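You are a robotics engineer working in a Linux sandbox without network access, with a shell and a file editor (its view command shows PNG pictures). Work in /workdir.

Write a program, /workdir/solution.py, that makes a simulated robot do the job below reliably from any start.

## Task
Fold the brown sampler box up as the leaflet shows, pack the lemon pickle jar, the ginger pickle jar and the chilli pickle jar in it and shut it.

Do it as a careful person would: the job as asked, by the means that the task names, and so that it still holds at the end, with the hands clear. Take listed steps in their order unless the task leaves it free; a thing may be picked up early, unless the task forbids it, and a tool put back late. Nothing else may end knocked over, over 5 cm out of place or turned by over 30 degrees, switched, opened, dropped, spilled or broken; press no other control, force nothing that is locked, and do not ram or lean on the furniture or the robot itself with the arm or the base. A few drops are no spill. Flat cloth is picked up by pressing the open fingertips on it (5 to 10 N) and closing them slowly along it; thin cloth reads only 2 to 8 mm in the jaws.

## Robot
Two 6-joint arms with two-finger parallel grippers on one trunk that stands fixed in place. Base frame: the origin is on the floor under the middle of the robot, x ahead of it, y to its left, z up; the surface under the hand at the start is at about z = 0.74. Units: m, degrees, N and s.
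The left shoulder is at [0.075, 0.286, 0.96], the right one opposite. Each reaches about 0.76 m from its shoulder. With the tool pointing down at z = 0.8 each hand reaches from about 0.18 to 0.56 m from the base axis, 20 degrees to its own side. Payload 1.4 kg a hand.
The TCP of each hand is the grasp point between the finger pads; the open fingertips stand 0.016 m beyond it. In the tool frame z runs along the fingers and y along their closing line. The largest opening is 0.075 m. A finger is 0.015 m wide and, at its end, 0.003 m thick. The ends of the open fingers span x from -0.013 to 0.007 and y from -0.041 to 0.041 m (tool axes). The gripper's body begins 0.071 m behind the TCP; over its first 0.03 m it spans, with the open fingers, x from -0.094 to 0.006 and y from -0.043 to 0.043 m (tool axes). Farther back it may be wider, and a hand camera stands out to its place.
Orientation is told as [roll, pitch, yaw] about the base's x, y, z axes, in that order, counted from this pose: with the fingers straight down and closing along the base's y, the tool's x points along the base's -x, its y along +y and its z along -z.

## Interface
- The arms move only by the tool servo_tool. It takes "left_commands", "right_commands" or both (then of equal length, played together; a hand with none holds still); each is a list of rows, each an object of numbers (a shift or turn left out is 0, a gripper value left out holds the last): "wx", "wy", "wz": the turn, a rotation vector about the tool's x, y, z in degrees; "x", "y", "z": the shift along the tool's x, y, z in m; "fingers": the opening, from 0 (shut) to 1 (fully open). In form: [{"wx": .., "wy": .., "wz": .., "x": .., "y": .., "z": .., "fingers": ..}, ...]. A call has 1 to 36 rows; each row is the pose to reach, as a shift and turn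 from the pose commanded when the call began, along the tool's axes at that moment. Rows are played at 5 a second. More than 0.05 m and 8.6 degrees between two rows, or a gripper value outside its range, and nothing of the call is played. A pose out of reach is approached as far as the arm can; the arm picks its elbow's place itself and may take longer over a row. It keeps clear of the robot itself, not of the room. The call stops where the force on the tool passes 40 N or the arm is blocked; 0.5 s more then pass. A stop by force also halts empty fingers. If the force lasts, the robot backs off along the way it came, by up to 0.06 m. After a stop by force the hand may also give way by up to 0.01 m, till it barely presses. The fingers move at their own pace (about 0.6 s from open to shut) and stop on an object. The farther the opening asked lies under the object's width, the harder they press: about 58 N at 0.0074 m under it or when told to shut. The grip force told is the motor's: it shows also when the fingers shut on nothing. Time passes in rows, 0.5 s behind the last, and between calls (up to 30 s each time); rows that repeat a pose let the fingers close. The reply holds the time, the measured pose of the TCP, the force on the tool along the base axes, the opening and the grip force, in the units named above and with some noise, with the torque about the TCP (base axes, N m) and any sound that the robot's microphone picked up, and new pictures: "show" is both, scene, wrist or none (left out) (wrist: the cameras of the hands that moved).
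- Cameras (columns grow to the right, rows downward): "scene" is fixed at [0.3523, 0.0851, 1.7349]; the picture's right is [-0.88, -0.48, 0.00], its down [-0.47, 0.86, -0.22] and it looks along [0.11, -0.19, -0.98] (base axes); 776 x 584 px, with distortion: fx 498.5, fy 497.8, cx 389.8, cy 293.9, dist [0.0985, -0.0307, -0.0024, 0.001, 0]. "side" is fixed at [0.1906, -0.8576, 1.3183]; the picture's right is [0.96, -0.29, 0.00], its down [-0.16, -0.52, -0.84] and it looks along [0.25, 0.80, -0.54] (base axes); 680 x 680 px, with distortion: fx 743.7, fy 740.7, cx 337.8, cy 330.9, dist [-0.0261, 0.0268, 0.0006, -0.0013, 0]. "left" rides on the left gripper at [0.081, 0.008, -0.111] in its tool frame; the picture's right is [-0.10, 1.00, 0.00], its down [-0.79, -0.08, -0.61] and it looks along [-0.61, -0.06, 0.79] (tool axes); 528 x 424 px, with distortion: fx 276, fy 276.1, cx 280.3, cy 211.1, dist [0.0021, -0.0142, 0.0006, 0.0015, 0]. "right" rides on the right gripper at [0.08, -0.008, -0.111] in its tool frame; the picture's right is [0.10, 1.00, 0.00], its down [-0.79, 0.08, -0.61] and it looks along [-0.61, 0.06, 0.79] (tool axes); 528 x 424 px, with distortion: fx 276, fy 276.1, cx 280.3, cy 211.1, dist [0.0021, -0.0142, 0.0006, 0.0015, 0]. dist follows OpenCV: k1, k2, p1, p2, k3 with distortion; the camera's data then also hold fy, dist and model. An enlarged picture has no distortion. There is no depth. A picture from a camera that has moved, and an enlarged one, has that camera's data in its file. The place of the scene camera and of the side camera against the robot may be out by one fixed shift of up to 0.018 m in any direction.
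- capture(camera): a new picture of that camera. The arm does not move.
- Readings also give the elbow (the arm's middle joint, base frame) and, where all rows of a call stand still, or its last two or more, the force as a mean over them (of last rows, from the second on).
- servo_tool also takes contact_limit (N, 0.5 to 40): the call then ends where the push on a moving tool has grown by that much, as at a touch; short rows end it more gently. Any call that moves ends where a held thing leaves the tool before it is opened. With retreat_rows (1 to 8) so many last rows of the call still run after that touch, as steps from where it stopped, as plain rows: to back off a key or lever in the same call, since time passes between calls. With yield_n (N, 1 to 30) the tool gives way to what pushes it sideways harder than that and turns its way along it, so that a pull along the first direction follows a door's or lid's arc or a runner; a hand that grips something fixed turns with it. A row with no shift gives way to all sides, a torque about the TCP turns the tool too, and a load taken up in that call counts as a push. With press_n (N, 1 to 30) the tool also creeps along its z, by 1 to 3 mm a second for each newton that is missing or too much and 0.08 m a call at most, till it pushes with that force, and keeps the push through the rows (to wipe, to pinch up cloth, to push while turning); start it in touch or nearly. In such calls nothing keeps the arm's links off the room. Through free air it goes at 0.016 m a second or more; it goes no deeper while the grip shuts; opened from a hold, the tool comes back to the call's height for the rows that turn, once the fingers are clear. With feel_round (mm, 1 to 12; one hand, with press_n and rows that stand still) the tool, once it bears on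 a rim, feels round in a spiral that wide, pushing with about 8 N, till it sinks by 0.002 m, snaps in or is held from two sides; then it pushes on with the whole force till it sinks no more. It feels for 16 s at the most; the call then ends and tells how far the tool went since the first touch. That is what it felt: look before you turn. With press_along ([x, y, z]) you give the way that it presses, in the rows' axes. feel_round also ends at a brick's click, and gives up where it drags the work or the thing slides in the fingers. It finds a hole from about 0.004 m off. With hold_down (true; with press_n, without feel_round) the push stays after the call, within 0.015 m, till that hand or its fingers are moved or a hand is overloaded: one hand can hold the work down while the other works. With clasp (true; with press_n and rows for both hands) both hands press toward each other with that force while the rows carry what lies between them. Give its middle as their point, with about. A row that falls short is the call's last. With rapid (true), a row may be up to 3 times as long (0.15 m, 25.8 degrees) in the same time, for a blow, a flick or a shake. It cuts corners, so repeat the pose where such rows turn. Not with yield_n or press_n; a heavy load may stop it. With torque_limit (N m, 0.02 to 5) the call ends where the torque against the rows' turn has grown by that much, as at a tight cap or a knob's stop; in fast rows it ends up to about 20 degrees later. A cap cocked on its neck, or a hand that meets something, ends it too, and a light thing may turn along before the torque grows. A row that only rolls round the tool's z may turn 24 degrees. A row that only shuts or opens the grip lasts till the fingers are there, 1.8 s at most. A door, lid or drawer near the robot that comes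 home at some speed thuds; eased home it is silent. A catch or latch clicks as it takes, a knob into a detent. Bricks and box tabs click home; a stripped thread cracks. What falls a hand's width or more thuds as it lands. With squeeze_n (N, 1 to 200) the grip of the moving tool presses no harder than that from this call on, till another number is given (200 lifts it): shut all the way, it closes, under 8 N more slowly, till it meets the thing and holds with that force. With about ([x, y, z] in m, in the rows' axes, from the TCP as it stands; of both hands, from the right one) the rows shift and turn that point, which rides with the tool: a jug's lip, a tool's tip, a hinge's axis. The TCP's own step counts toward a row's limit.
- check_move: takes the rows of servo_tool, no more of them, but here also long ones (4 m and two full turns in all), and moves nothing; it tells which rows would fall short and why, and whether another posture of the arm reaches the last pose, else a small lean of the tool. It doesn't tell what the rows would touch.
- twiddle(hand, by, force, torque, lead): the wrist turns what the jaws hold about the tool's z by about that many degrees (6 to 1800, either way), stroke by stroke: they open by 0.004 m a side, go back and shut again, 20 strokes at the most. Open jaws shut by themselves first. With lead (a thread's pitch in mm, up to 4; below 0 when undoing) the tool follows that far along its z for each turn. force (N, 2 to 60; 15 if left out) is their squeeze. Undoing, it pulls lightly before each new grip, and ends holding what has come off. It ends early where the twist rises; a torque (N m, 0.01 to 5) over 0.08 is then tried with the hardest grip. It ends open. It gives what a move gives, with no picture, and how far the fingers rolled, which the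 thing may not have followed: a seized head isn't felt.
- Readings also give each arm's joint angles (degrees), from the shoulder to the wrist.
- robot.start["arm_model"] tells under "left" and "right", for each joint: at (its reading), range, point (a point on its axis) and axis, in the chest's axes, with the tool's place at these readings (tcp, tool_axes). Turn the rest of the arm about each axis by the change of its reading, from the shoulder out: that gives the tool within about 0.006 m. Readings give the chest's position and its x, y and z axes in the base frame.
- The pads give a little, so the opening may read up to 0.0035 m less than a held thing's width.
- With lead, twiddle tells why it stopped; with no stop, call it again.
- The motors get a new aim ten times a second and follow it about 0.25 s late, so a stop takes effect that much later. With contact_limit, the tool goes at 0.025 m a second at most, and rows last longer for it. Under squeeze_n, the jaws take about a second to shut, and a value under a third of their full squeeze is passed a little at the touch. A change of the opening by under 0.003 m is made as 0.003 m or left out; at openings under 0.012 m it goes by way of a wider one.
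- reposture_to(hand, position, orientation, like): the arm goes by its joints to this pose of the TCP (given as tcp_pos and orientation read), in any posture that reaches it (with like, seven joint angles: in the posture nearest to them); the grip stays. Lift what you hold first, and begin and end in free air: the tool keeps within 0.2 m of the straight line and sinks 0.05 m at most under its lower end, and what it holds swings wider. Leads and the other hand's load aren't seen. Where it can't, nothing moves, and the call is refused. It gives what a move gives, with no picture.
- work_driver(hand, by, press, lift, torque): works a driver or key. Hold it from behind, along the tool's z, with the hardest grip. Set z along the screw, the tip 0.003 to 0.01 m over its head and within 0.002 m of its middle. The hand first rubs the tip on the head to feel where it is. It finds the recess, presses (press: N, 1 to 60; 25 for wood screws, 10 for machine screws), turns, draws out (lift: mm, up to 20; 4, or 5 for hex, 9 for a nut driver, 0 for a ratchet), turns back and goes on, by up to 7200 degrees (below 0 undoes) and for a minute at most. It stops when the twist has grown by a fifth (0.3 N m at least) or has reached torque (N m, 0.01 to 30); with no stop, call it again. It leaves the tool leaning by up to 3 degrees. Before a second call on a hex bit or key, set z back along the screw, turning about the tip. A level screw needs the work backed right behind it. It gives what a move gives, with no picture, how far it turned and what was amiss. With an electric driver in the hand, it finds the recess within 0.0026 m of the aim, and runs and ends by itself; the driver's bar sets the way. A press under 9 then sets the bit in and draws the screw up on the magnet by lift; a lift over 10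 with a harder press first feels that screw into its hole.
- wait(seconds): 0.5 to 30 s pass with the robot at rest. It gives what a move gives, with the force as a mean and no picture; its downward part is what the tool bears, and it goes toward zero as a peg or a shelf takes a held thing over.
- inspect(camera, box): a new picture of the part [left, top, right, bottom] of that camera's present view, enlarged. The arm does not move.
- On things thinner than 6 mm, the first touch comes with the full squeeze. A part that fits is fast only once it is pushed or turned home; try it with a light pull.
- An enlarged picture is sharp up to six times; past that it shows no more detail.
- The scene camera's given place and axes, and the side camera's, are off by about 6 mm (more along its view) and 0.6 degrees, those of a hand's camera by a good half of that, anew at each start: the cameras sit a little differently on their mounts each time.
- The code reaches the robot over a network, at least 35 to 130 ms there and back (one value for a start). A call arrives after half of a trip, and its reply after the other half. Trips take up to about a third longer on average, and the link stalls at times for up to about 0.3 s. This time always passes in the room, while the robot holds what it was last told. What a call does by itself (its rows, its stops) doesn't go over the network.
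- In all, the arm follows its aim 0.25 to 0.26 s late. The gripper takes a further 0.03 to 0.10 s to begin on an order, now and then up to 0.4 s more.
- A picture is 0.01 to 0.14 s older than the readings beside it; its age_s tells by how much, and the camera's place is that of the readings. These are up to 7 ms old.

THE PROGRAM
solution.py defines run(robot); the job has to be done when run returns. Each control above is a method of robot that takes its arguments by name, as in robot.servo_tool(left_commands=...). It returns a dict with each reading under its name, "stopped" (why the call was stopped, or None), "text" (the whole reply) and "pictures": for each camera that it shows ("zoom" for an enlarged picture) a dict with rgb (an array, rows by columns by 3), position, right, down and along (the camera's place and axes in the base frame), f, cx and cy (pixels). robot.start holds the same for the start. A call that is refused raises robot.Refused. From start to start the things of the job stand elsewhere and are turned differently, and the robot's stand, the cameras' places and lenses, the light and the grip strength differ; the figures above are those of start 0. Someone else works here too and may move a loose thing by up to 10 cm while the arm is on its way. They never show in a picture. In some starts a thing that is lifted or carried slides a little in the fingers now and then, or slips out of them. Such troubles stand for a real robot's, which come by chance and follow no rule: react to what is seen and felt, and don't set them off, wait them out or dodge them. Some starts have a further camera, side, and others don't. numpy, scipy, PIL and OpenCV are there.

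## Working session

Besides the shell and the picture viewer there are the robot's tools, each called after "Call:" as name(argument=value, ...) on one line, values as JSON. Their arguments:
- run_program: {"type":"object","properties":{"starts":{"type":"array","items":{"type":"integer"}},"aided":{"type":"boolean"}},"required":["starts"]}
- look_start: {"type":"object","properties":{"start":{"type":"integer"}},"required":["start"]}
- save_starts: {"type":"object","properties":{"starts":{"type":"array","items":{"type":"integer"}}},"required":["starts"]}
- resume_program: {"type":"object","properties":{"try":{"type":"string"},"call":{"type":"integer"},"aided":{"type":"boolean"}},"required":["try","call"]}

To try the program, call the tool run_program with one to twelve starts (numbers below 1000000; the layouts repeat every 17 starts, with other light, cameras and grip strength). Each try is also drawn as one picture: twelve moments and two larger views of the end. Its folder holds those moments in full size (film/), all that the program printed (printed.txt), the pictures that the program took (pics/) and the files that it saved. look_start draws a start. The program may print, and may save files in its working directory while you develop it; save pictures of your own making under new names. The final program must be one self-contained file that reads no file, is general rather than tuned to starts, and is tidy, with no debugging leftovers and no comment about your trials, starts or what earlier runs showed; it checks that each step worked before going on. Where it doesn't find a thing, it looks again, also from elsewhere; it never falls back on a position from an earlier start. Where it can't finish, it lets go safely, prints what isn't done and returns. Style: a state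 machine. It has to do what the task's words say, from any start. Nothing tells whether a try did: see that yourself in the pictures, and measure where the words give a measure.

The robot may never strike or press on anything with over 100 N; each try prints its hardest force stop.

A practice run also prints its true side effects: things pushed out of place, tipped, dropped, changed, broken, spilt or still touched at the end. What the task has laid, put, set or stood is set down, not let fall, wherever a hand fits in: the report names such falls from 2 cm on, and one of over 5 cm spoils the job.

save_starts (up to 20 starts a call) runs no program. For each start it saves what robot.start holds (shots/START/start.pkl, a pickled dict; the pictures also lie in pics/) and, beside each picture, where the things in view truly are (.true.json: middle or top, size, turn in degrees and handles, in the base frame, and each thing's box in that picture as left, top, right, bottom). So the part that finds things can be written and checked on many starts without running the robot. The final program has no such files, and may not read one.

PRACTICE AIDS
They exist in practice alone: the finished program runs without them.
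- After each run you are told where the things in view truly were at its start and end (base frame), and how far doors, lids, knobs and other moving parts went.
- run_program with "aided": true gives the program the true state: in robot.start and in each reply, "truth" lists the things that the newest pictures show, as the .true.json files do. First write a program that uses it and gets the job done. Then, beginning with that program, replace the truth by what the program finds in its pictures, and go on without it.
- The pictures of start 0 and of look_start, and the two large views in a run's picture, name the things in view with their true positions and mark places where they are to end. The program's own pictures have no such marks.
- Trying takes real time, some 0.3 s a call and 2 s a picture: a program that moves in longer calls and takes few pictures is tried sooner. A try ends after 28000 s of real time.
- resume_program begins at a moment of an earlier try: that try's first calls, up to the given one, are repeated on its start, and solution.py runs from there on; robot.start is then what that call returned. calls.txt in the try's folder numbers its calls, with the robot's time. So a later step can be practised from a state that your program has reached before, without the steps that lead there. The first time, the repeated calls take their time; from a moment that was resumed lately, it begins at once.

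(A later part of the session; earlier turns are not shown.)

```bash
cd /workdir; cat br.py; ls
```

```text
import sys,glob,re,time
n=sys.argv[1] if len(sys.argv)>1 else sorted(glob.glob('/workdir/runs/*'))[-1].split('/')[-1][:3]; ctx=int(sys.argv[2]) if len(sys.argv)>2 else 2
AB=dict(survey='su',clear_table='ct',side_walls='',pull_blank='PULL',claw_wall='c',pinch_wall='p',bend_wall='b',back_ears='be',front_ears='fe',roll_front='ro',lock_front='lo',back_wall='bw',crease_lid='cl',wings='wi',flap='fl',pack='pa',lower_lid='ll',tuck_flap='tf',press_lid='pl',inspect='in',recover='REC')
for d in sorted(glob.glob('/workdir/runs/%s_*'%n)):
    try: L=open(d+'/log.txt').read().split('\n')
    except OSError: print(d,'no log'); continue
    st=int(d.split('start')[1]); S=[]
    for l in L:
        m=re.match(r'== (\w+) call (\d+)',l)
        if m and AB.get(m[1],m[1]): S.append(AB.get(m[1],m[1])+(m[2] if m[1] not in('claw_wall','pinch_wall') else ''))
    print('##',d.split('/')[-1],'L%d'%(st%17),' '.join(S),[l for l in L if l.startswith('END')])
    show=set()
    for i,l in enumerate(L):
        if l.startswith('TROUBLE'): show|=set(range(i-ctx,i+2))
        if l.startswith(('   !','Trace','The box','Not done',' File','  File')) and 'heard: click' not in l or 'Error' in l: show.add(i)
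    for i in sorted(show):
        if 0<=i<len(L) and not L[i].startswith('=='): print(L[i][:210])
print(time.strftime('%H:%M'))
br.py
e.py
e1.py
e10.py
e11.py
e12.py
e13.py
e14.py
e15.py
e16.py
e17.py
e18.py
e19.py
e2.py
e20.py
e21.py
e22.py
e23.py
e24.py
e25.py
e26.py
e27.py
e28.py
e29.py
e3.py
e30.py
e4.py
e5.py
e6.py
e7.py
e8.py
e9.py
ed.py
fit.py
geo.py
go.sh
good_close.py
good_jars.py
kin.py
lay.pkl
lib0.py
lib1.py
mc.py
mk.sh
off.py
off2.py
old_m4_job.py
pics
prim.py
rect.py
rs.py
runs
sheet.py
shots
show.sh
solution.py
src
srch.py
start0
t.py
t1.py
t10.py
t11.py
t12.py
t13.py
t14.py
t15.py
t16.py
t2.py
t20.py
t21.py
t22.py
t23.py
t24.py
t25.py
t26.py
t27.py
t28.py
t29.py
t3.py
t30.py
t31.py
t32.py
t33.py
t34.py
t35.py
t36.py
t37.py
t38.py
t39.py
t4.py
t5.py
t6.py
t7.py
t8.py
t9.py
tk.py
topview.py
v
x1.py
x2.py
x3.py
x4.py
x5.py
x6.py
x7.py
x8.py
```

```bash
cd /workdir && cat src/m0_geo.py src/m1_box.py
```

```text
"""Folds the sampler box in the leaflet's order, packs the three jars and shuts the lid.

Lengths are metres in the base frame and millimetres in the box frame (u towards the front
wall, v towards the near side wall, z up from the table). Angles are degrees unless noted.
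"""
import collections
import contextlib
import itertools
import math
import re

import cv2
import numpy as np
from scipy.spatial import cKDTree
from scipy.spatial.transform import Rotation

HANDS = ('left', 'right')
UP = np.array([0.0, 0.0, 1.0])
ALONG = np.array([0.0, 1.0, 0.0])
DOWN = np.diag([-1.0, 1.0, -1.0])
TABLE = 0.74
TIP = 0.016
RAD = math.pi / 180


# ---------------------------------------------------------------- geometry

def unit(v):
    v = np.asarray(v, float)
    return v / np.linalg.norm(v, axis=-1, keepdims=True)


def cs(angle):
    return math.cos(angle * RAD), math.sin(angle * RAD)


def turn(vector):
    """Rotation matrix of a rotation vector in radians."""
    return cv2.Rodrigues(np.array(vector, float))[0]


def rot(axis, angle):
    return turn(unit(axis) * angle * RAD)


def rotvec(R):
    return Rotation.from_matrix(R).as_rotvec()


def frame(z, x):
    """Tool axes with the fingers along z and the camera towards x."""
    z = unit(z)
    x = unit(np.asarray(x, float) - z * (z @ x))
    return np.stack([x, np.cross(z, x), z], 1)


def facing(azimuth, pitch=0):
    """Tool pointing down, camera behind it, fingers pitched forward towards the azimuth."""
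    return rot(UP, azimuth) @ rot([0, 1, 0], -pitch) @ DOWN


def steps(a, b, d=8):
    return list(np.linspace(a, b, int(math.ceil(abs(b - a) / d)) + 1))[1:]


def skew(v):
    return np.array([[0, -v[2], v[1]], [v[2], 0, -v[0]], [-v[1], v[0], 0]])


def bearing(v):
    return math.degrees(math.atan2(v[1], v[0]))


# A pose of the point midway between the fingertips, with the opening in mm and the force
# that the hand is to exert at a point (at the fingertips unless given).
Aim = collections.namedtuple('Aim', 'tip R opening force at', defaults=(None,) * 5)


class Frame:
    """Axes at a point of the room, in which places are told in millimetres."""

    def __init__(self, origin, axes):
        self.origin, self.axes = np.asarray(origin, float), np.asarray(axes, float)

    def point(self, p):
        return self.origin + np.asarray(p, float) @ self.axes.T / 1000

    def local(self, X):
        return (X - self.origin) @ self.axes * 1000

    def aim(self, tip, fingers, camera, opening=None, force=None, at=None):
        return Aim(self.point(tip), frame(self.axes @ fingers, self.axes @ camera), opening,
                   None if force is None else self.axes @ force, None if at is None else self.point(at))

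    def crease(self, point, outward, camera):
        return Crease(self.point(point), self.axes @ np.array([outward, camera, UP], float).T)


def way(angle):
    """Direction of a panel that is folded up by this angle, in the axes of its crease."""
    c, s = cs(angle)
    return np.array([c, 0, s])


class Crease(Frame):
    """Axes at a crease: outward, along it towards the hand's camera, and towards the inside face."""

    def jaws(self, tip, angle, opening, pitch=0, force=None, at=None):
        """The jaws parallel to a panel at this angle, pitched over towards the camera."""
        c, s = cs(pitch)
        return self.aim(tip, -way(angle) * c - ALONG * s, ALONG, opening, force, at)

    def astride(self, angle, opening, radius, pitch=0, force=None):
        return self.jaws(way(angle) * radius, angle, opening, pitch, force)

    def finger(self, tip, angle, gap, opening=None, pitch=0, force=None):
        """The same, told by the tip of the finger on the inside (gap > 0) or on the outside (gap < 0)."""
        opening = abs(gap) if opening is None else opening
        return self.jaws(tip + way(angle - 90) * gap / 2, angle, opening, pitch, force, tip)


def lying(x, y, heading):
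    """The frame of the box when it lies at this place."""
    return Frame([x, y, TABLE], rot(UP, heading))


class Chain:
    """Forward and inverse kinematics of one arm, from the robot's own arm model."""
    JOINTS = [0, 1, 3, 4, 5, 6]
    ELBOW = 15

    def __init__(self, model, chest):
        self.zero = np.array(model['at'])[self.JOINTS] * RAD
        self.limits = (np.array(model['range'])[self.JOINTS] + (1, -1)) * RAD
        self.limits[2, 0] = self.ELBOW * RAD
        self.points = np.array(model['point'])[self.JOINTS] + chest
        self.axes = unit(np.array(model['axis'])[self.JOINTS])
        self.skews = np.array([skew(axis) for axis in self.axes])
        u, _, v = np.linalg.svd(np.array(model['tool_axes']).T)
        self.tool = u @ v
        self.tip = np.array(model['tcp']) + chest + self.tool[:, 2] * TIP

    def forward(self, q):
        """Fingertips, tool axes and each joint's point and axis; q may be a stack of postures."""
        d = (q - self.zero)[..., None, None]
        turns = np.eye(3) + np.sin(d) * self.skews + (1 - np.cos(d)) * (self.skews @ self.skews)
        R, t, points, axes = np.eye(3) + 0 * d[..., 0, :, :], 0, [], []
        for i in range(6):
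            points.append(R @ self.points[i] + t)
            axes.append(R @ self.axes[i])
            R = R @ turns[..., i, :, :]
            t = points[-1] - R @ self.points[i]
        return R @ self.tip + t, R @ self.tool, np.stack(points, -2), np.stack(axes, -2)

    def jacobian(self, q):
        tip, R, points, axes = self.forward(q)
        return tip, R, np.vstack([np.cross(axes, tip - points).T, axes.T])

    def inverse(self, tip, R, q=None):
        """The joint angles that come nearest to a pose, in its place before its turn, and their margin:
        the least distance to a limit in degrees or, below zero, the miss in units of 2 mm and 5 degrees."""
        if q is None:
            azimuth, found = bearing(tip - R[:, 2] * 0.17 - self.points[0]) * RAD * np.sign(self.axes[0][2]), []
            for roll in (0, -1.3, 1.3):
                found.append(self.inverse(tip, R, [azimuth, 0.6, 1.7, 0.5, 1.57, roll]))
                if found[-1][1] > -1:
                    break
            return max(found, key=lambda solution: solution[1])
        low, high = self.limits.T
        q = np.clip(q, low, high)
        for per_radian in (100, 1 / (5 * RAD)):
            weights = np.repeat([500, per_radian], 3)
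            for _ in range(15):
                reached, axes, J = self.jacobian(q)
                error, J = np.r_[tip - reached, rotvec(R @ axes.T)] * weights, J * weights[:, None]
                if np.linalg.norm(error) < 0.05:
                    return q, np.minimum(q - low, high - q).min() / RAD
                for _ in range(3):
                    dq = np.linalg.solve(J.T @ J + 10 * np.eye(6), J.T @ error)
                    J[:, (q <= low) & (dq < 0) | (q >= high) & (dq > 0)] = 0
                if np.abs(dq).max() < 1e-4:
                    break
                q = np.clip(q + dq * min(1, 0.4 / np.abs(dq).max()), low, high)
        return q, -np.linalg.norm(error)

# ---------------------------------------------------------------- the carton

def mirrored(half):
    return half + [(u, -v) for u, v in reversed(half)]


def blank():
    """Panels of the flat blank: name -> (parent, point on the crease, way outward, outline)."""
    panels = {
        'base': (None, (0, 0), (1, 0), mirrored([(86.5, 81.5), (-86.5, 81.5)])),
        'front': ('base', (86.5, 0), (1, 0), mirrored([(135.6, 81.5), (86.5, 81.5)])),
        'top': ('front', (135.6, 0), (1, 0), mirrored([(142.5, 79), (135.6, 79)])),
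        'inner': ('top', (142.5, 0), (1, 0), mirrored([(189, 28), (192.6, 30), (192.6, 60), (189, 62), (189, 78), (142.5, 78)])),
        'back': ('base', (-86.5, 0), (-1, 0), mirrored([(-86.5, 81.5), (-135.4, 81.5)])),
        'lid': ('back', (-135.4, 0), (-1, 0), mirrored([(-135.4, 77), (-298.4, 77)])),
        'flap': ('lid', (-298.4, 0), (-1, 0), mirrored([(-298.4, 71), (-338, 61)])),
    }
    for s, side in SIDES.items():
        def out(points):
            return [(u, s * v) for u, v in points]
        panels[side + ' wall'] = ('base', (0, s * 81.5), (0, s), out([(83.2, 81.5), (83.2, 131), (-83.2, 131), (-83.2, 81.5)]))
        panels[side + ' front ear'] = (side + ' wall', (83.2, 0), (1, 0), out([(83.2, 84), (141, 84), (141, 120), (119, 130), (83.2, 130)]))
        panels[side + ' back ear'] = (side + ' wall', (-83.2, 0), (-1, 0), out([(-83.2, 84), (-140, 84), (-140, 120), (-119, 130), (-83.2, 130)]))
        panels[side + ' wing'] = ('lid', (0, s * 77), (0, s), out([(-140.4, 77), (-144.4, 89), (-153.4, 99), (-166.4, 108), (-184.4, 117), (-276, 117), (-291, 77)]))
    return panels


SIDES = {1: 'near', -1: 'far'}
PANELS = blank()
NAMES = list(PANELS)
SLOTS = [[(75, s * 26.5), (80.7, s * 26.5), (80.7, s * 63.3), (75, s * 63.3)] for s in SIDES]
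HALF = 1.5


def unfold(angles):
    """Rotation and shift of each panel, from the flat blank's mid plane to the box frame."""
    Rs, ts = [np.eye(3)], [np.array([0, 0, HALF])]
    for name, angle in zip(NAMES[1:], angles):
        parent, point, (ou, ov), _ = PANELS[name]
        i, point, Q = NAMES.index(parent), np.array([*point, 0.0]), turn([ov * angle, -ou * angle, 0])
        ts.append(ts[i] + Rs[i] @ (point - Q @ point))
        Rs.append(Rs[i] @ Q)
    return np.array(Rs), np.array(ts)


class Outline:
    """Points along all cuts and creases of the blank, and a map that names the panel at a flat point."""
    ORIGIN = np.array([350, 140])

    def __init__(self, spacing=5.0):
        self.map = np.full((560, 1120), -1, np.int16)
        for i, name in enumerate(NAMES):
            cv2.fillPoly(self.map, [self.cell(PANELS[name][3])], i)
        cv2.fillPoly(self.map, [self.cell(slot) for slot in SLOTS], -1)
        rows = []
        for i, corners in [(i, PANELS[name][3]) for i, name in enumerate(NAMES)] + [(0, slot) for slot in SLOTS]:
            corners = np.array(corners, float)
            for a, b in zip(corners, np.roll(corners, -1, 0)):
                n = int(np.linalg.norm(b - a) / spacing)
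                out = unit([b[1] - a[1], a[0] - b[0]]) if n else None
                for k in range(n):
                    p = a + (b - a) * (k + 0.5) / n
                    out = out if self.panel_at(p - out * 1.5) == i else -out
                    j = self.panel_at(p + out)
                    joined = j >= 0 and PANELS[name][0] == NAMES[j]
                    if joined or j < 0 or PANELS[NAMES[j]][0] != name:
                        rows.append([i, j if joined else -1, *p, 0, *out, 0])
        rows = np.array(rows)
        self.panel, self.parent = rows[:, 0].astype(int), rows[:, 1].astype(int)
        self.point, self.out = rows[:, 2:5], rows[:, 5:8]
        grid = np.stack(np.meshgrid(np.arange(-340, 200, 7.0), np.arange(-133, 134, 7.0), 0), -1).reshape(-1, 3)
        self.cloud = np.vstack([grid[self.panel_at(grid) >= 0], self.point])
        self.cloud_panel = np.r_[self.panel_at(grid)[self.panel_at(grid) >= 0], self.panel]

    def cell(self, p):
        return np.round((np.clip(np.array(p)[..., :2], (-349, -139), (209, 139)) + self.ORIGIN) * 2).astype(np.int32)

    def panel_at(self, p):
        ij = self.cell(p)
        return self.map[ij[..., 1], ij[..., 0]]

    def surface(self, angles):
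        """Points all over the card, in the box frame."""
        Rs, ts = unfold(angles)
        return np.einsum('nij,nj->ni', Rs[self.cloud_panel], self.cloud) + ts[self.cloud_panel]

    def depths(self, Rs, ts, eye, targets):
        """Where the rays from the eye to the targets meet each panel (1: at the target; inf: not at all)."""
        found = []
        for i, (R, t) in enumerate(zip(Rs, ts)):
            e, d = (eye - t) @ R, (targets - eye) @ R
            k = -e[2] / np.where(np.abs(d[:, 2]) < 1e-9, 1e-9, d[:, 2])
            found.append(np.where((k > 0) & (self.panel_at(e + d * k[:, None]) == i), k, np.inf))
        return np.array(found)

    def visible(self, angles, eye):
        """The edges seen from the eye: panel, flat point, way along, way out, and whether card lies behind."""
        Rs, ts = unfold(angles)
        R, n = Rs[self.panel], np.arange(len(self.panel))
        X = np.einsum('nij,nj->ni', R, self.point) + ts[self.panel]
        out, normal, ray = np.einsum('nij,nj->ni', R, self.out), R[:, :, 2], unit(eye - X)
        along = np.cross(normal, out)
        across = unit(np.cross(along, ray))
        across *= np.sign((across * out).sum(1) + 1e-9)[:, None]
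        seen_from, crease = (normal * ray).sum(1), self.parent >= 0
        other = Rs[self.parent][:, :, 2]
        contour = crease & (seen_from * (other * ray).sum(1) < 0)
        X += np.where(contour[:, None], across, normal * np.sign(seen_from)[:, None]) * HALF
        ok = ~crease | contour | ((normal * other).sum(1) < 0.8)
        reach = np.linalg.norm(eye - X, axis=1)
        for shift in (-2.5, 2.5):
            k = self.depths(Rs, ts, eye, X + across * shift)
            k[self.panel, n] = np.inf
            k[self.parent[crease], n[crease]] = np.inf
            ok &= (1 - k.min(0)) * reach < 3
        k = self.depths(Rs, ts, eye, X + across * 5)
        backed = np.isfinite(k).any(0) | (crease & ~contour)
        flat = np.einsum('nji,nj->ni', R, X - ts[self.panel])
        return self.panel[ok], flat[ok], along[ok], across[ok], backed[ok]
```

```bash
cd /workdir && cat src/m3_rig.py
```

```text
# ---------------------------------------------------------------- where things are

class Trouble(Exception):
    """A step did not work."""


def require(condition, problem):
    if not condition:
        raise Trouble(problem)


def error_modes(chain, q):
    """How the fingertips' true pose departs from the read one, per standard deviation of each cause."""
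    tip, R, points, axes = chain.forward(q)
    J = chain.jacobian(q)[2] * RAD
    shift, swing = np.vstack([np.eye(3), np.zeros((3, 3))]) / 1000, np.vstack([np.zeros((3, 3)), np.eye(3)]) * RAD
    load = np.cross(axes, tip - R[:, 2] * 0.12 - points)[:, 2] * 9.81
    base = swing - np.vstack([skew(tip - points[0]), np.zeros((3, 3))]) * RAD
    return np.hstack([shift * 6.3, base * 0.65, J[:, 3:] * 1.9, shift @ frame(axes[5], axes[4]), swing @ R * 0.3,
                      J * load * [0.06, 0.06, 0.06, 0.8, 0.8, 0.8], shift * 1.5, swing * 0.35])


class Tracker:
    """A Kalman filter over the box's pose and creases, the errors of the arms and the fixed camera, and the jars."""
    SOURCE = {'scene': slice(20, 26), 'left': slice(26, 53), 'right': slice(53, 80)}
    JAR = {jar: 80 + 2 * i for i, jar in enumerate(LIDS)}

    def __init__(self):
        self.x = np.zeros(86)
        self.x[:3] = 0.4, -0.1, TABLE
        self.P = np.diag(np.r_[0.02, 0.02, 0.001, 0.002, 0.002, 0.06, np.full(14, 0.005), np.ones(66)] ** 2)
        self.posture = dict.fromkeys(HANDS, np.zeros(6))
        self.outline, self.locked = Outline(), set()

    @staticmethod
    def placed(x):
        return Frame(x[:3], turn([x[3], x[4], 0]) @ turn([0, 0, x[5]]))

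    @property
    def state(self):
        return self.x.copy(), self.P.copy()

    @state.setter
    def state(self, state):
        self.x, self.P = state[0].copy(), state[1].copy()

    @property
    def box(self):
        return self.placed(self.x.copy())

    @box.setter
    def box(self, box):
        self.x[:3], self.x[3:5] = box.origin, rotvec(box.axes @ rot(UP, -self.heading))[:2]

    @property
    def heading(self):
        return self.x[5] / RAD

    def angle(self, name):
        return self.x[5 + NAMES.index(name)] / RAD

    def panel(self, name, box=None, **creases):
        """The frame in which a panel has its coordinates of the flat blank; the box may be given another frame or other angles."""
        angles, box = [creases.get(crease, self.angle(crease)) * RAD for crease in NAMES[1:]], box or self.box
        R, t = (part[NAMES.index(name)] for part in unfold(angles))
        return Frame(box.point(t), box.axes @ R)

    def surface(self):
        return self.outline.surface(self.x[6:20])

    def reset(self, i, value, spread):
        self.P[i], self.P[:, i] = 0, 0
        self.x[i], self.P[i, i] = value, spread ** 2

    def expect(self, name, angle, spread):
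        self.reset(5 + NAMES.index(name), angle * RAD, spread * RAD)

    def put(self, x, y, heading, spread):
        for i, value, scale in ((0, x, 0.001), (1, y, 0.001), (5, heading * RAD, 0.25 * RAD)):
            self.reset(i, value, spread * scale)

    def loosen(self, spread, **creases):
        """Allows for the box having slid by about this many millimetres, and for creases having moved, unless they are locked."""
        self.P[[0, 1, 5], [0, 1, 5]] += (spread * np.array([0.001, 0.001, 0.25 * RAD])) ** 2
        for name in creases.keys() - self.locked:
            self.P[5 + NAMES.index(name), 5 + NAMES.index(name)] += (creases[name] * RAD) ** 2

    def lock(self, name, angle):
        self.expect(name, angle, 0.3)
        self.locked.add(name)

    def kept(self, hand, q):
        """The share of the arm's local error at the last look that still holds in this posture."""
        return math.exp(-np.sum((q - self.posture[hand]) ** 2))

    def error(self, hand, chain, q):
        return error_modes(chain, q) @ (self.x[self.SOURCE[hand]] * np.r_[np.ones(21), np.full(6, self.kept(hand, q))])

    def arrive(self, hand, q):
        local, kept = np.arange(self.SOURCE[hand].stop - 6, self.SOURCE[hand].stop), 0.9 * self.kept(hand, q)
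        self.x[local] *= kept
        self.P[local] *= kept
        self.P[:, local] *= kept
        self.P[local, local] += 1 - kept ** 2
        self.posture[hand] = q

    def observe(self, view):
        """Updates the state from a view, if the box's edges are found in it; gives the fit or None."""
        self.loosen(0, **{name: 1 for name in NAMES[1:] if abs(self.angle(name)) > 6})
        M = np.zeros((26, len(self.x)))
        M[:20, :20], M[20:, self.SOURCE[view.camera]] = np.eye(20), view.modes

        def place(y):
            box, eye = self.placed(y), view.eye(y[20:])
            return y[6:20], eye.axes.T @ box.axes, eye.local(box.origin) / 1000

        y, S = M @ self.x, M @ self.P @ M.T
        fit = fit_outline(view.picture, y, S, box_outline(self.outline, place), card_edges)
        if fit is None or fit['weight'].sum() < 3:
            return None
        fit['score'] = (fit['support'] - 0.4) @ fit['weight']
        fit['weight'] *= np.where(fit['tags'][:, 1], 0.25, 1)
        fit['quality'] = np.average(fit['support'], weights=fit['weight'])
        if fit['quality'] < 0.5:
            return None
        gain = np.linalg.solve(S + np.eye(26) * 1e-13, M @ self.P).T
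        self.x = self.x + gain @ (fit['x'] - y)
        self.P = self.P + gain @ (fit['P'] - S) @ gain.T
        self.P = (self.P + self.P.T) / 2
        return fit

    def jar(self, jar):
        return np.r_[self.x[self.JAR[jar]:][:2], TABLE]

    def put_jar(self, jar, place, spread):
        for k in (0, 1):
            self.reset(self.JAR[jar] + k, place[k], spread / 1000)

    def sight(self, view, jar):
        """Updates the state from where a view shows a jar's lid; tells whether it does."""
        found = spot_lid(view.picture, self.eye(view), jar)
        if found is None:
            return False
        seen, i = self.eye(view).local(found[0]), self.JAR[jar]

        def miss(x):
            X = view.eye(view.modes @ x[self.SOURCE[view.camera]]).local((x[i], x[i + 1], LID_HEIGHT))
            return X[:2] * seen[2] / X[2] - seen[:2]

        for moved in (np.linalg.norm(found[0][:2] - self.x[i:i + 2]) > 0.15, True):
            if moved:
                self.put_jar(jar, found[0], 100)
            error = miss(self.x)
            H = np.array([miss(self.x + d) - error for d in np.eye(len(self.x)) * 1e-5]).T / 1e-5
            S = H @ self.P @ H.T + np.eye(2) * (1.2 + 25 * max(0.88 - found[1], 0)) ** 2
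            if error @ np.linalg.solve(S, error) < 14:
                break
        gain = np.linalg.solve(S, H @ self.P).T
        self.x, self.P = self.x - gain @ error, self.P - gain @ S @ gain.T
        return True

    def eye(self, view):
        return view.eye(view.modes @ self.x[self.SOURCE[view.camera]])


class View(collections.namedtuple('View', 'camera picture carrier mount modes')):
    """A picture with the read pose of what carries its camera, the mount on that, and the modes of its error."""

    def eye(self, error):
        R = turn(error[3:]) @ self.carrier.axes
        return Frame(self.carrier.origin + error[:3] + R @ self.mount[0], R @ self.mount[1])


# ---------------------------------------------------------------- the robot

CHEST = np.array([[-0.1, -0.43, 0.80], [0.15, 0.43, 0.89]])
HEAD = np.array([[-0.15, -0.15, 0.89], [0.05, 0.15, 1.5]])


def hand_balls(opening):
    """Balls that cover a hand, in the tool's axes from between the fingertips: x, y, z and radius."""
    finger = [(x, y + opening / 2, z, r) for x, y, z, r in (
        (2, 2, -5, 5), (-9, 2, -5, 5), (1, 4, -16, 6), (-17, 3, -16, 6), (0, 6, -29, 8), (-28, 4, -29, 7),
        (-3, 9, -45, 11), (-40, 5, -44, 9), (-6, 12, -65, 15), (-56, 6, -61, 11), (-74, 6, -77, 12))]
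    finger += [(-15, 26, -100, 24), (-72, 22, -100, 22)]
    middle = [(-35, 0, -110, 28), (0, 0, -135, 36), (0, 0, -175, 45), (50, 0, -140, 12), (90, 0, -138, 20)]
    return np.array(finger + [(x, -y, z, r) for x, y, z, r in finger] + middle) / 1000


class Arm:
    """One arm: its kinematics, its camera's mount, its last readings and the pose last commanded."""
    STIFFNESS = np.array([250, 400, 350, 11, 12, 10.0])

    def __init__(self, name, start, tracker):
        self.name, self.tracker = name, tracker
        self.chain = Chain(start['arm_model'][name], np.array(start['chest position']))
        self.read(start)
        self.command, self.stopped = self.reading, False
        picture, (tip, R) = Picture(start['pictures'][name]), self.reading
        self.nominal = R.T @ (picture.position - tip), R.T @ picture.axes
        self.mount = fit_mount(picture, *self.nominal)

    def read(self, reply):
        def value(key):
            return np.array(reply[f'{self.name}_{key}'])
        R = Rotation.from_euler('xyz', value('orientation'), degrees=True).as_matrix() @ DOWN
        self.reading = value('tcp_pos') + R[:, 2] * TIP, R
        self.joints = value('joint angles')
        self.q = self.joints[Chain.JOINTS] * RAD
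        self.width, self.grip, self.force = float(value('width')) * 1000, float(value('grip_force')), value('ft_force')

    @property
    def pose(self):
        """Where the fingertips truly are."""
        return self.true_pose(self.q, *self.reading)

    def true_pose(self, q, tip, R):
        error = self.tracker.error(self.name, self.chain, q)
        return Aim(tip + error[:3], turn(error[3:]) @ R)

    def radial(self, point):
        return bearing(point - self.chain.points[0])

    def solve(self, aim, q=None):
        """Posture and margin to the limits for an aim, and the pose to command so that the soft joints give its force."""
        q = self.chain.inverse(aim.tip, aim.R, q)[0]
        error = self.tracker.error(self.name, self.chain, q)
        q, margin = self.chain.inverse(aim.tip - error[:3], turn(-error[3:]) @ aim.R, q)
        bent = q
        if aim.force is not None:
            lever = np.zeros(3) if aim.at is None else aim.at - aim.tip
            bent = q + self.chain.jacobian(q)[2].T @ np.r_[aim.force, np.cross(lever, aim.force)] / self.STIFFNESS
        return q, margin, self.chain.forward(np.clip(bent, *self.chain.limits.T))[:2]

    def balls(self, Q, opening, errors=None):
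        """Centres and radii of balls that cover the hand and the arm, for a stack of postures with these errors of pose."""
        errors = self.errors(Q) if errors is None else errors
        tip, R, points, _ = self.chain.forward(Q)
        hand, k = hand_balls(opening), np.linspace(0, 1, 5)[:, None]
        offsets = hand[:, :3] @ R.transpose(0, 2, 1)
        links = [points[:, None, a] * (1 - k) + points[:, None, a + 1] * k for a in (2, 3)]
        centres = np.concatenate([(tip + errors[:, :3])[:, None] + offsets + np.cross(errors[:, None, 3:], offsets)] + links, 1)
        return centres, np.r_[hand[:, 3], np.full(5, 0.05), np.full(5, 0.045)]

    def errors(self, Q):
        return np.array([self.tracker.error(self.name, self.chain, q) for q in Q])


class Rig:
    """Moves the arms through aims and takes pictures."""

    def __init__(self, robot, tracker):
        self.robot, self.tracker, self.heard = robot, tracker, ''
        self.arms = {name: Arm(name, robot.start, tracker) for name in HANDS}
        self.scene = {key: value for key, value in robot.start['pictures']['scene'].items() if key != 'rgb'}
        self.scene_size = robot.start['pictures']['scene']['rgb'].shape[1::-1]

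    def rows(self, ways, pace):
        """Evenly spaced commands for each hand, with the hands' aims kept in step."""
        rows = {name: [] for name in ways}
        last = {name: (self.arms[name].command, self.arms[name].q) for name in ways}
        for i in range(max(map(len, ways.values()))):
            legs = {}
            for name, aims in ways.items():
                aim, (begin, q) = aims[min(i, len(aims) - 1)], last[name]
                if aim.tip is not None:
                    q, margin, end = self.arms[name].solve(aim, q)
                    require(margin > -3, 'a pose is out of reach')
                    last[name] = end, q
                end = last[name][0]
                legs[name] = begin, end[0] - begin[0], rotvec(begin[1].T @ end[1]), aim.opening
            n = math.ceil(max(max(np.linalg.norm(d) / 0.04, np.linalg.norm(w) / (8.4 * RAD), 0.01) for _, d, w, _ in legs.values()) / pace)
            for name, ((tip, R), d, w, opening) in legs.items():
                rows[name] += [(tip + d * k / n, R @ turn(w * k / n), opening) for k in range(1, n + 1)]
        return rows

    def move(self, ways, pace=1.0, holding=False, **options):
        """Plays the aims of one hand or both. Unless a hand is holding a jar, card that leaves the jaws ends nothing."""
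        rows = self.rows(ways, pace)
        while any(rows.values()):
            commands = {}
            for name, poses in rows.items():
                tip0, R0 = self.arms[name].command
                commands[name + '_commands'] = [
                    dict(zip(('x', 'y', 'z', 'wx', 'wy', 'wz'), np.r_[R0.T @ (tip - tip0 - (R - R0)[:, 2] * TIP), rotvec(R0.T @ R) / RAD].tolist()),
                         **({} if opening is None else {'fingers': float(np.clip(opening / 75, 0, 1))}))
                    for tip, R, opening in poses[:36]]
            reply = self.take(self.call('servo_tool', **commands, **options))
            row = re.search(r'stopped in row (\d+)', reply['text'])
            missed = any(float(far) > 0.008 or float(askew) > 4 for far, askew in re.findall(r'short by ([\d.]+) m and ([\d.]+)', reply['text']))
            done, short = int(row.group(1)) if row else 36, reply['stopped'] or missed
            for name, arm in self.arms.items():
                if name in rows:
                    arm.command = rows[name][:done][-1][:2]
                if (short or 'now the measured one' in reply['text']) and (name in rows or f'{name} hand' in reply['text']):
                    arm.command, arm.stopped = arm.reading, True
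                arm.stopped |= name in rows and 'short by' in reply['text']
            if short:
                require('held thing left' in reply['text'] and not holding, reply['stopped'] or 'a pose is out of reach')
                rows = {name: self.bridge(self.arms[name].command, poses[min(done, len(poses) - 1):]) for name, poses in rows.items()}
            else:
                rows = {name: poses[36:] for name, poses in rows.items()}

    @staticmethod
    def bridge(begin, poses):
        """The remaining commands, led into from where a stop left the hand."""
        (tip, R), (end_tip, end_R, opening) = begin, poses[0]
        return [(tip + (end_tip - tip) * k, R @ turn(rotvec(R.T @ end_R) * k), opening) for k in (1 / 3, 2 / 3)] + poses

    def settle(self, hand):
        """Commands the hand's pose outright, since rows count from a pose that a stop leaves known only roughly."""
        arm = self.arms[hand]
        if arm.stopped:
            tip, R = arm.command
            with contextlib.suppress(Trouble):
                self.take(self.call('reposture_to', hand=hand, position=(tip - R[:, 2] * TIP).tolist(), like=arm.joints.tolist(),
                                    orientation=Rotation.from_matrix(R @ DOWN).as_euler('xyz', degrees=True).tolist()))
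                arm.stopped = False

    def call(self, control, **arguments):
        try:
            reply = getattr(self.robot, control)(**arguments)
        except self.robot.Refused as refusal:
            raise Trouble(str(refusal)) from refusal
        self.heard += reply['text']
        return reply

    def take(self, reply):
        for arm in self.arms.values():
            arm.read(reply)
        return reply

    def wait(self, seconds):
        self.take(self.call('wait', seconds=seconds))

    def view(self, camera, centre=None, half=0.3):
        """A new view, with the robot masked out; the fixed camera's may be enlarged round a point."""
        if centre is None or camera in HANDS:
            reply = self.call('capture', camera=camera)
        else:
            X = np.array([self.scene[key] for key in ('right', 'down', 'along')]) @ (centre - self.scene['position'])
            uv, reach = X[:2] / X[2] * self.scene['f'] + [self.scene['cx'], self.scene['cy']], half * self.scene['f'] / X[2]
            window = np.r_[np.maximum(uv - reach, 0), np.minimum(uv + reach, self.scene_size)].astype(int).tolist()
            reply = self.call('inspect', camera=camera, box=window)
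        picture = Picture(reply['pictures'].get('zoom') or reply['pictures'][camera])
        if camera in HANDS:
            arm = self.arms[camera]
            if arm.width > 74 and arm.mount[2] < 0.9:
                arm.mount = max(arm.mount, fit_mount(picture, *arm.nominal), key=lambda mount: mount[2])
            self.tracker.arrive(camera, arm.q)
            R = picture.axes @ arm.nominal[1].T
            view = View(camera, picture, Frame(picture.position - R @ arm.nominal[0], R), arm.mount, error_modes(arm.chain, arm.q))
            for piece in hand_pieces(arm.width):
                picture.hide((piece - arm.mount[0]) @ arm.mount[1], 1)
        else:
            view = View(camera, picture, Frame(picture.position, picture.axes), (np.zeros(3), np.eye(3)),
                        np.diag([0.008] * 3 + [0.6 * RAD] * 3))
        eye = self.tracker.eye(view)
        picture.hide(eye.local(np.array(list(itertools.product(*CHEST.T)))) / 1000, 3)
        for name, arm in self.arms.items():
            if name != camera:
                centres, radii = arm.balls(arm.q[None], arm.width)
                picture.hide_balls(eye.local(centres[0]) / 1000, radii + 0.012)
        return view


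class Planner:
    """Finds ways for an arm that keep clear of the room, the box, the jars and the other arm."""

    def __init__(self, rig, hand, jars, depth, opening, load=0):
        self.depth = depth
        self.arm, self.opening, self.load, self.jars = rig.arms[hand], opening, load, np.reshape(list(jars), (-1, 3))
        other = rig.arms[HANDS[1 - HANDS.index(hand)]]
        centres, radii = other.balls(other.q[None], other.width)
        self.other = centres[0, radii > 0.0105], radii[radii > 0.0105] + 0.012
        self.card = cKDTree(rig.tracker.box.point(rig.tracker.surface()))

    def gaps(self, Q, errors=None):
        """For each posture, the least gap to each kind of obstacle."""
        C, r = self.arm.balls(Q, self.opening, errors)
        if self.load:
            C, r = np.concatenate([C, C[:, [0, 13]].mean(1)[:, None]], 1), np.r_[r, self.load]
        x, y, z = C.transpose(2, 0, 1)
        jar = np.hypot(np.maximum(np.linalg.norm(C[..., None, :2] - self.jars[:, :2], axis=-1) - 0.022, 0),
                       np.maximum(z - TABLE - 0.04, 0)[..., None]).min(2, initial=1)
        gaps = dict(table=z - TABLE, wall=(self.depth + 0.07 - x - y) * 0.71, jar=jar,
                    leaflet=np.maximum((0.71 + z - TABLE - x + y) * 0.58, (x + y - 0.6) * 0.71),
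                    chest=np.linalg.norm(C - np.clip(C, *CHEST), axis=-1) - 0.25 * r,
                    head=np.linalg.norm(C - np.clip(C, *HEAD), axis=-1),
                    card=np.minimum(self.card.query(C, distance_upper_bound=0.09)[0], 0.09) - HALF / 1000,
                    arm=(np.linalg.norm(C[:, :, None] - self.other[0], axis=-1) - self.other[1]).min(2))
        return {kind: (gap - r).min(1) for kind, gap in gaps.items()}

    def rate(self, aims, ignore=()):
        """The least gap in millimetres along these aims, or less than any gap where one is out of reach."""
        Q, q = [], None
        for aim in aims:
            q, margin, _ = self.arm.solve(aim, q)
            if margin < 0:
                return -1000
            Q.append(q)
        return min(gap.min() for kind, gap in self.gaps(np.array(Q)).items() if kind not in ignore) * 1000

    def route(self, goal):
        """Postures from the present one to the goal, and how badly they cut into the wanted gaps."""
        chain, rng = self.arm.chain, np.random.default_rng(0)
        ends = np.array([self.arm.q, goal])
        end_tips, end_gaps, end_errors = chain.forward(ends)[0], self.gaps(ends), self.arm.errors(ends)

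        def dense(vias, degrees):
            knots = [ends[0], *vias, ends[1]]
            return np.vstack([np.linspace(a, b, int(np.abs(b - a).max() / (degrees * RAD)) + 2)[1:] for a, b in zip(knots, knots[1:])])

        def cost(vias):
            Q = dense(vias, 2.5)
            travelled = np.linalg.norm(chain.forward(Q)[0][:, None] - end_tips, axis=2)
            short = sum(np.maximum(np.minimum(0.03, (end_gaps[kind] + 0.25 * travelled).min(1)) - 0.003 - gap, 0).sum()
                        for kind, gap in self.gaps(Q, np.linspace(*end_errors, len(Q))).items())
            return short * 3000 + len(Q), short

        low, high = np.maximum(chain.limits[:, 0] + 0.05, [-3, -3, 0.3, -3, 0.25, -3]), chain.limits[:, 1] - [0.05, 0.05, 0.1, 0.05, 0.25, 0.05]
        vias, best = [], cost([])
        for k in range(500 if best[1] > 0 else 0):
            fresh = k < 100 or not len(vias)
            around = np.linspace(*ends, 5)[1:4] if fresh else vias
            trial = around + rng.normal(size=(3, 6)) * (0.08 if fresh else rng.choice([0.03, 0.12]))
            trial = np.clip(trial + rng.normal(size=6) * (0.35 if fresh else 0.04), low, high)
            if (result := cost(trial)) < best:
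                vias, best = trial, result
            if k > 160 and best[1] < 0.001:
                break
        return dense(vias, 6), best[1]
```

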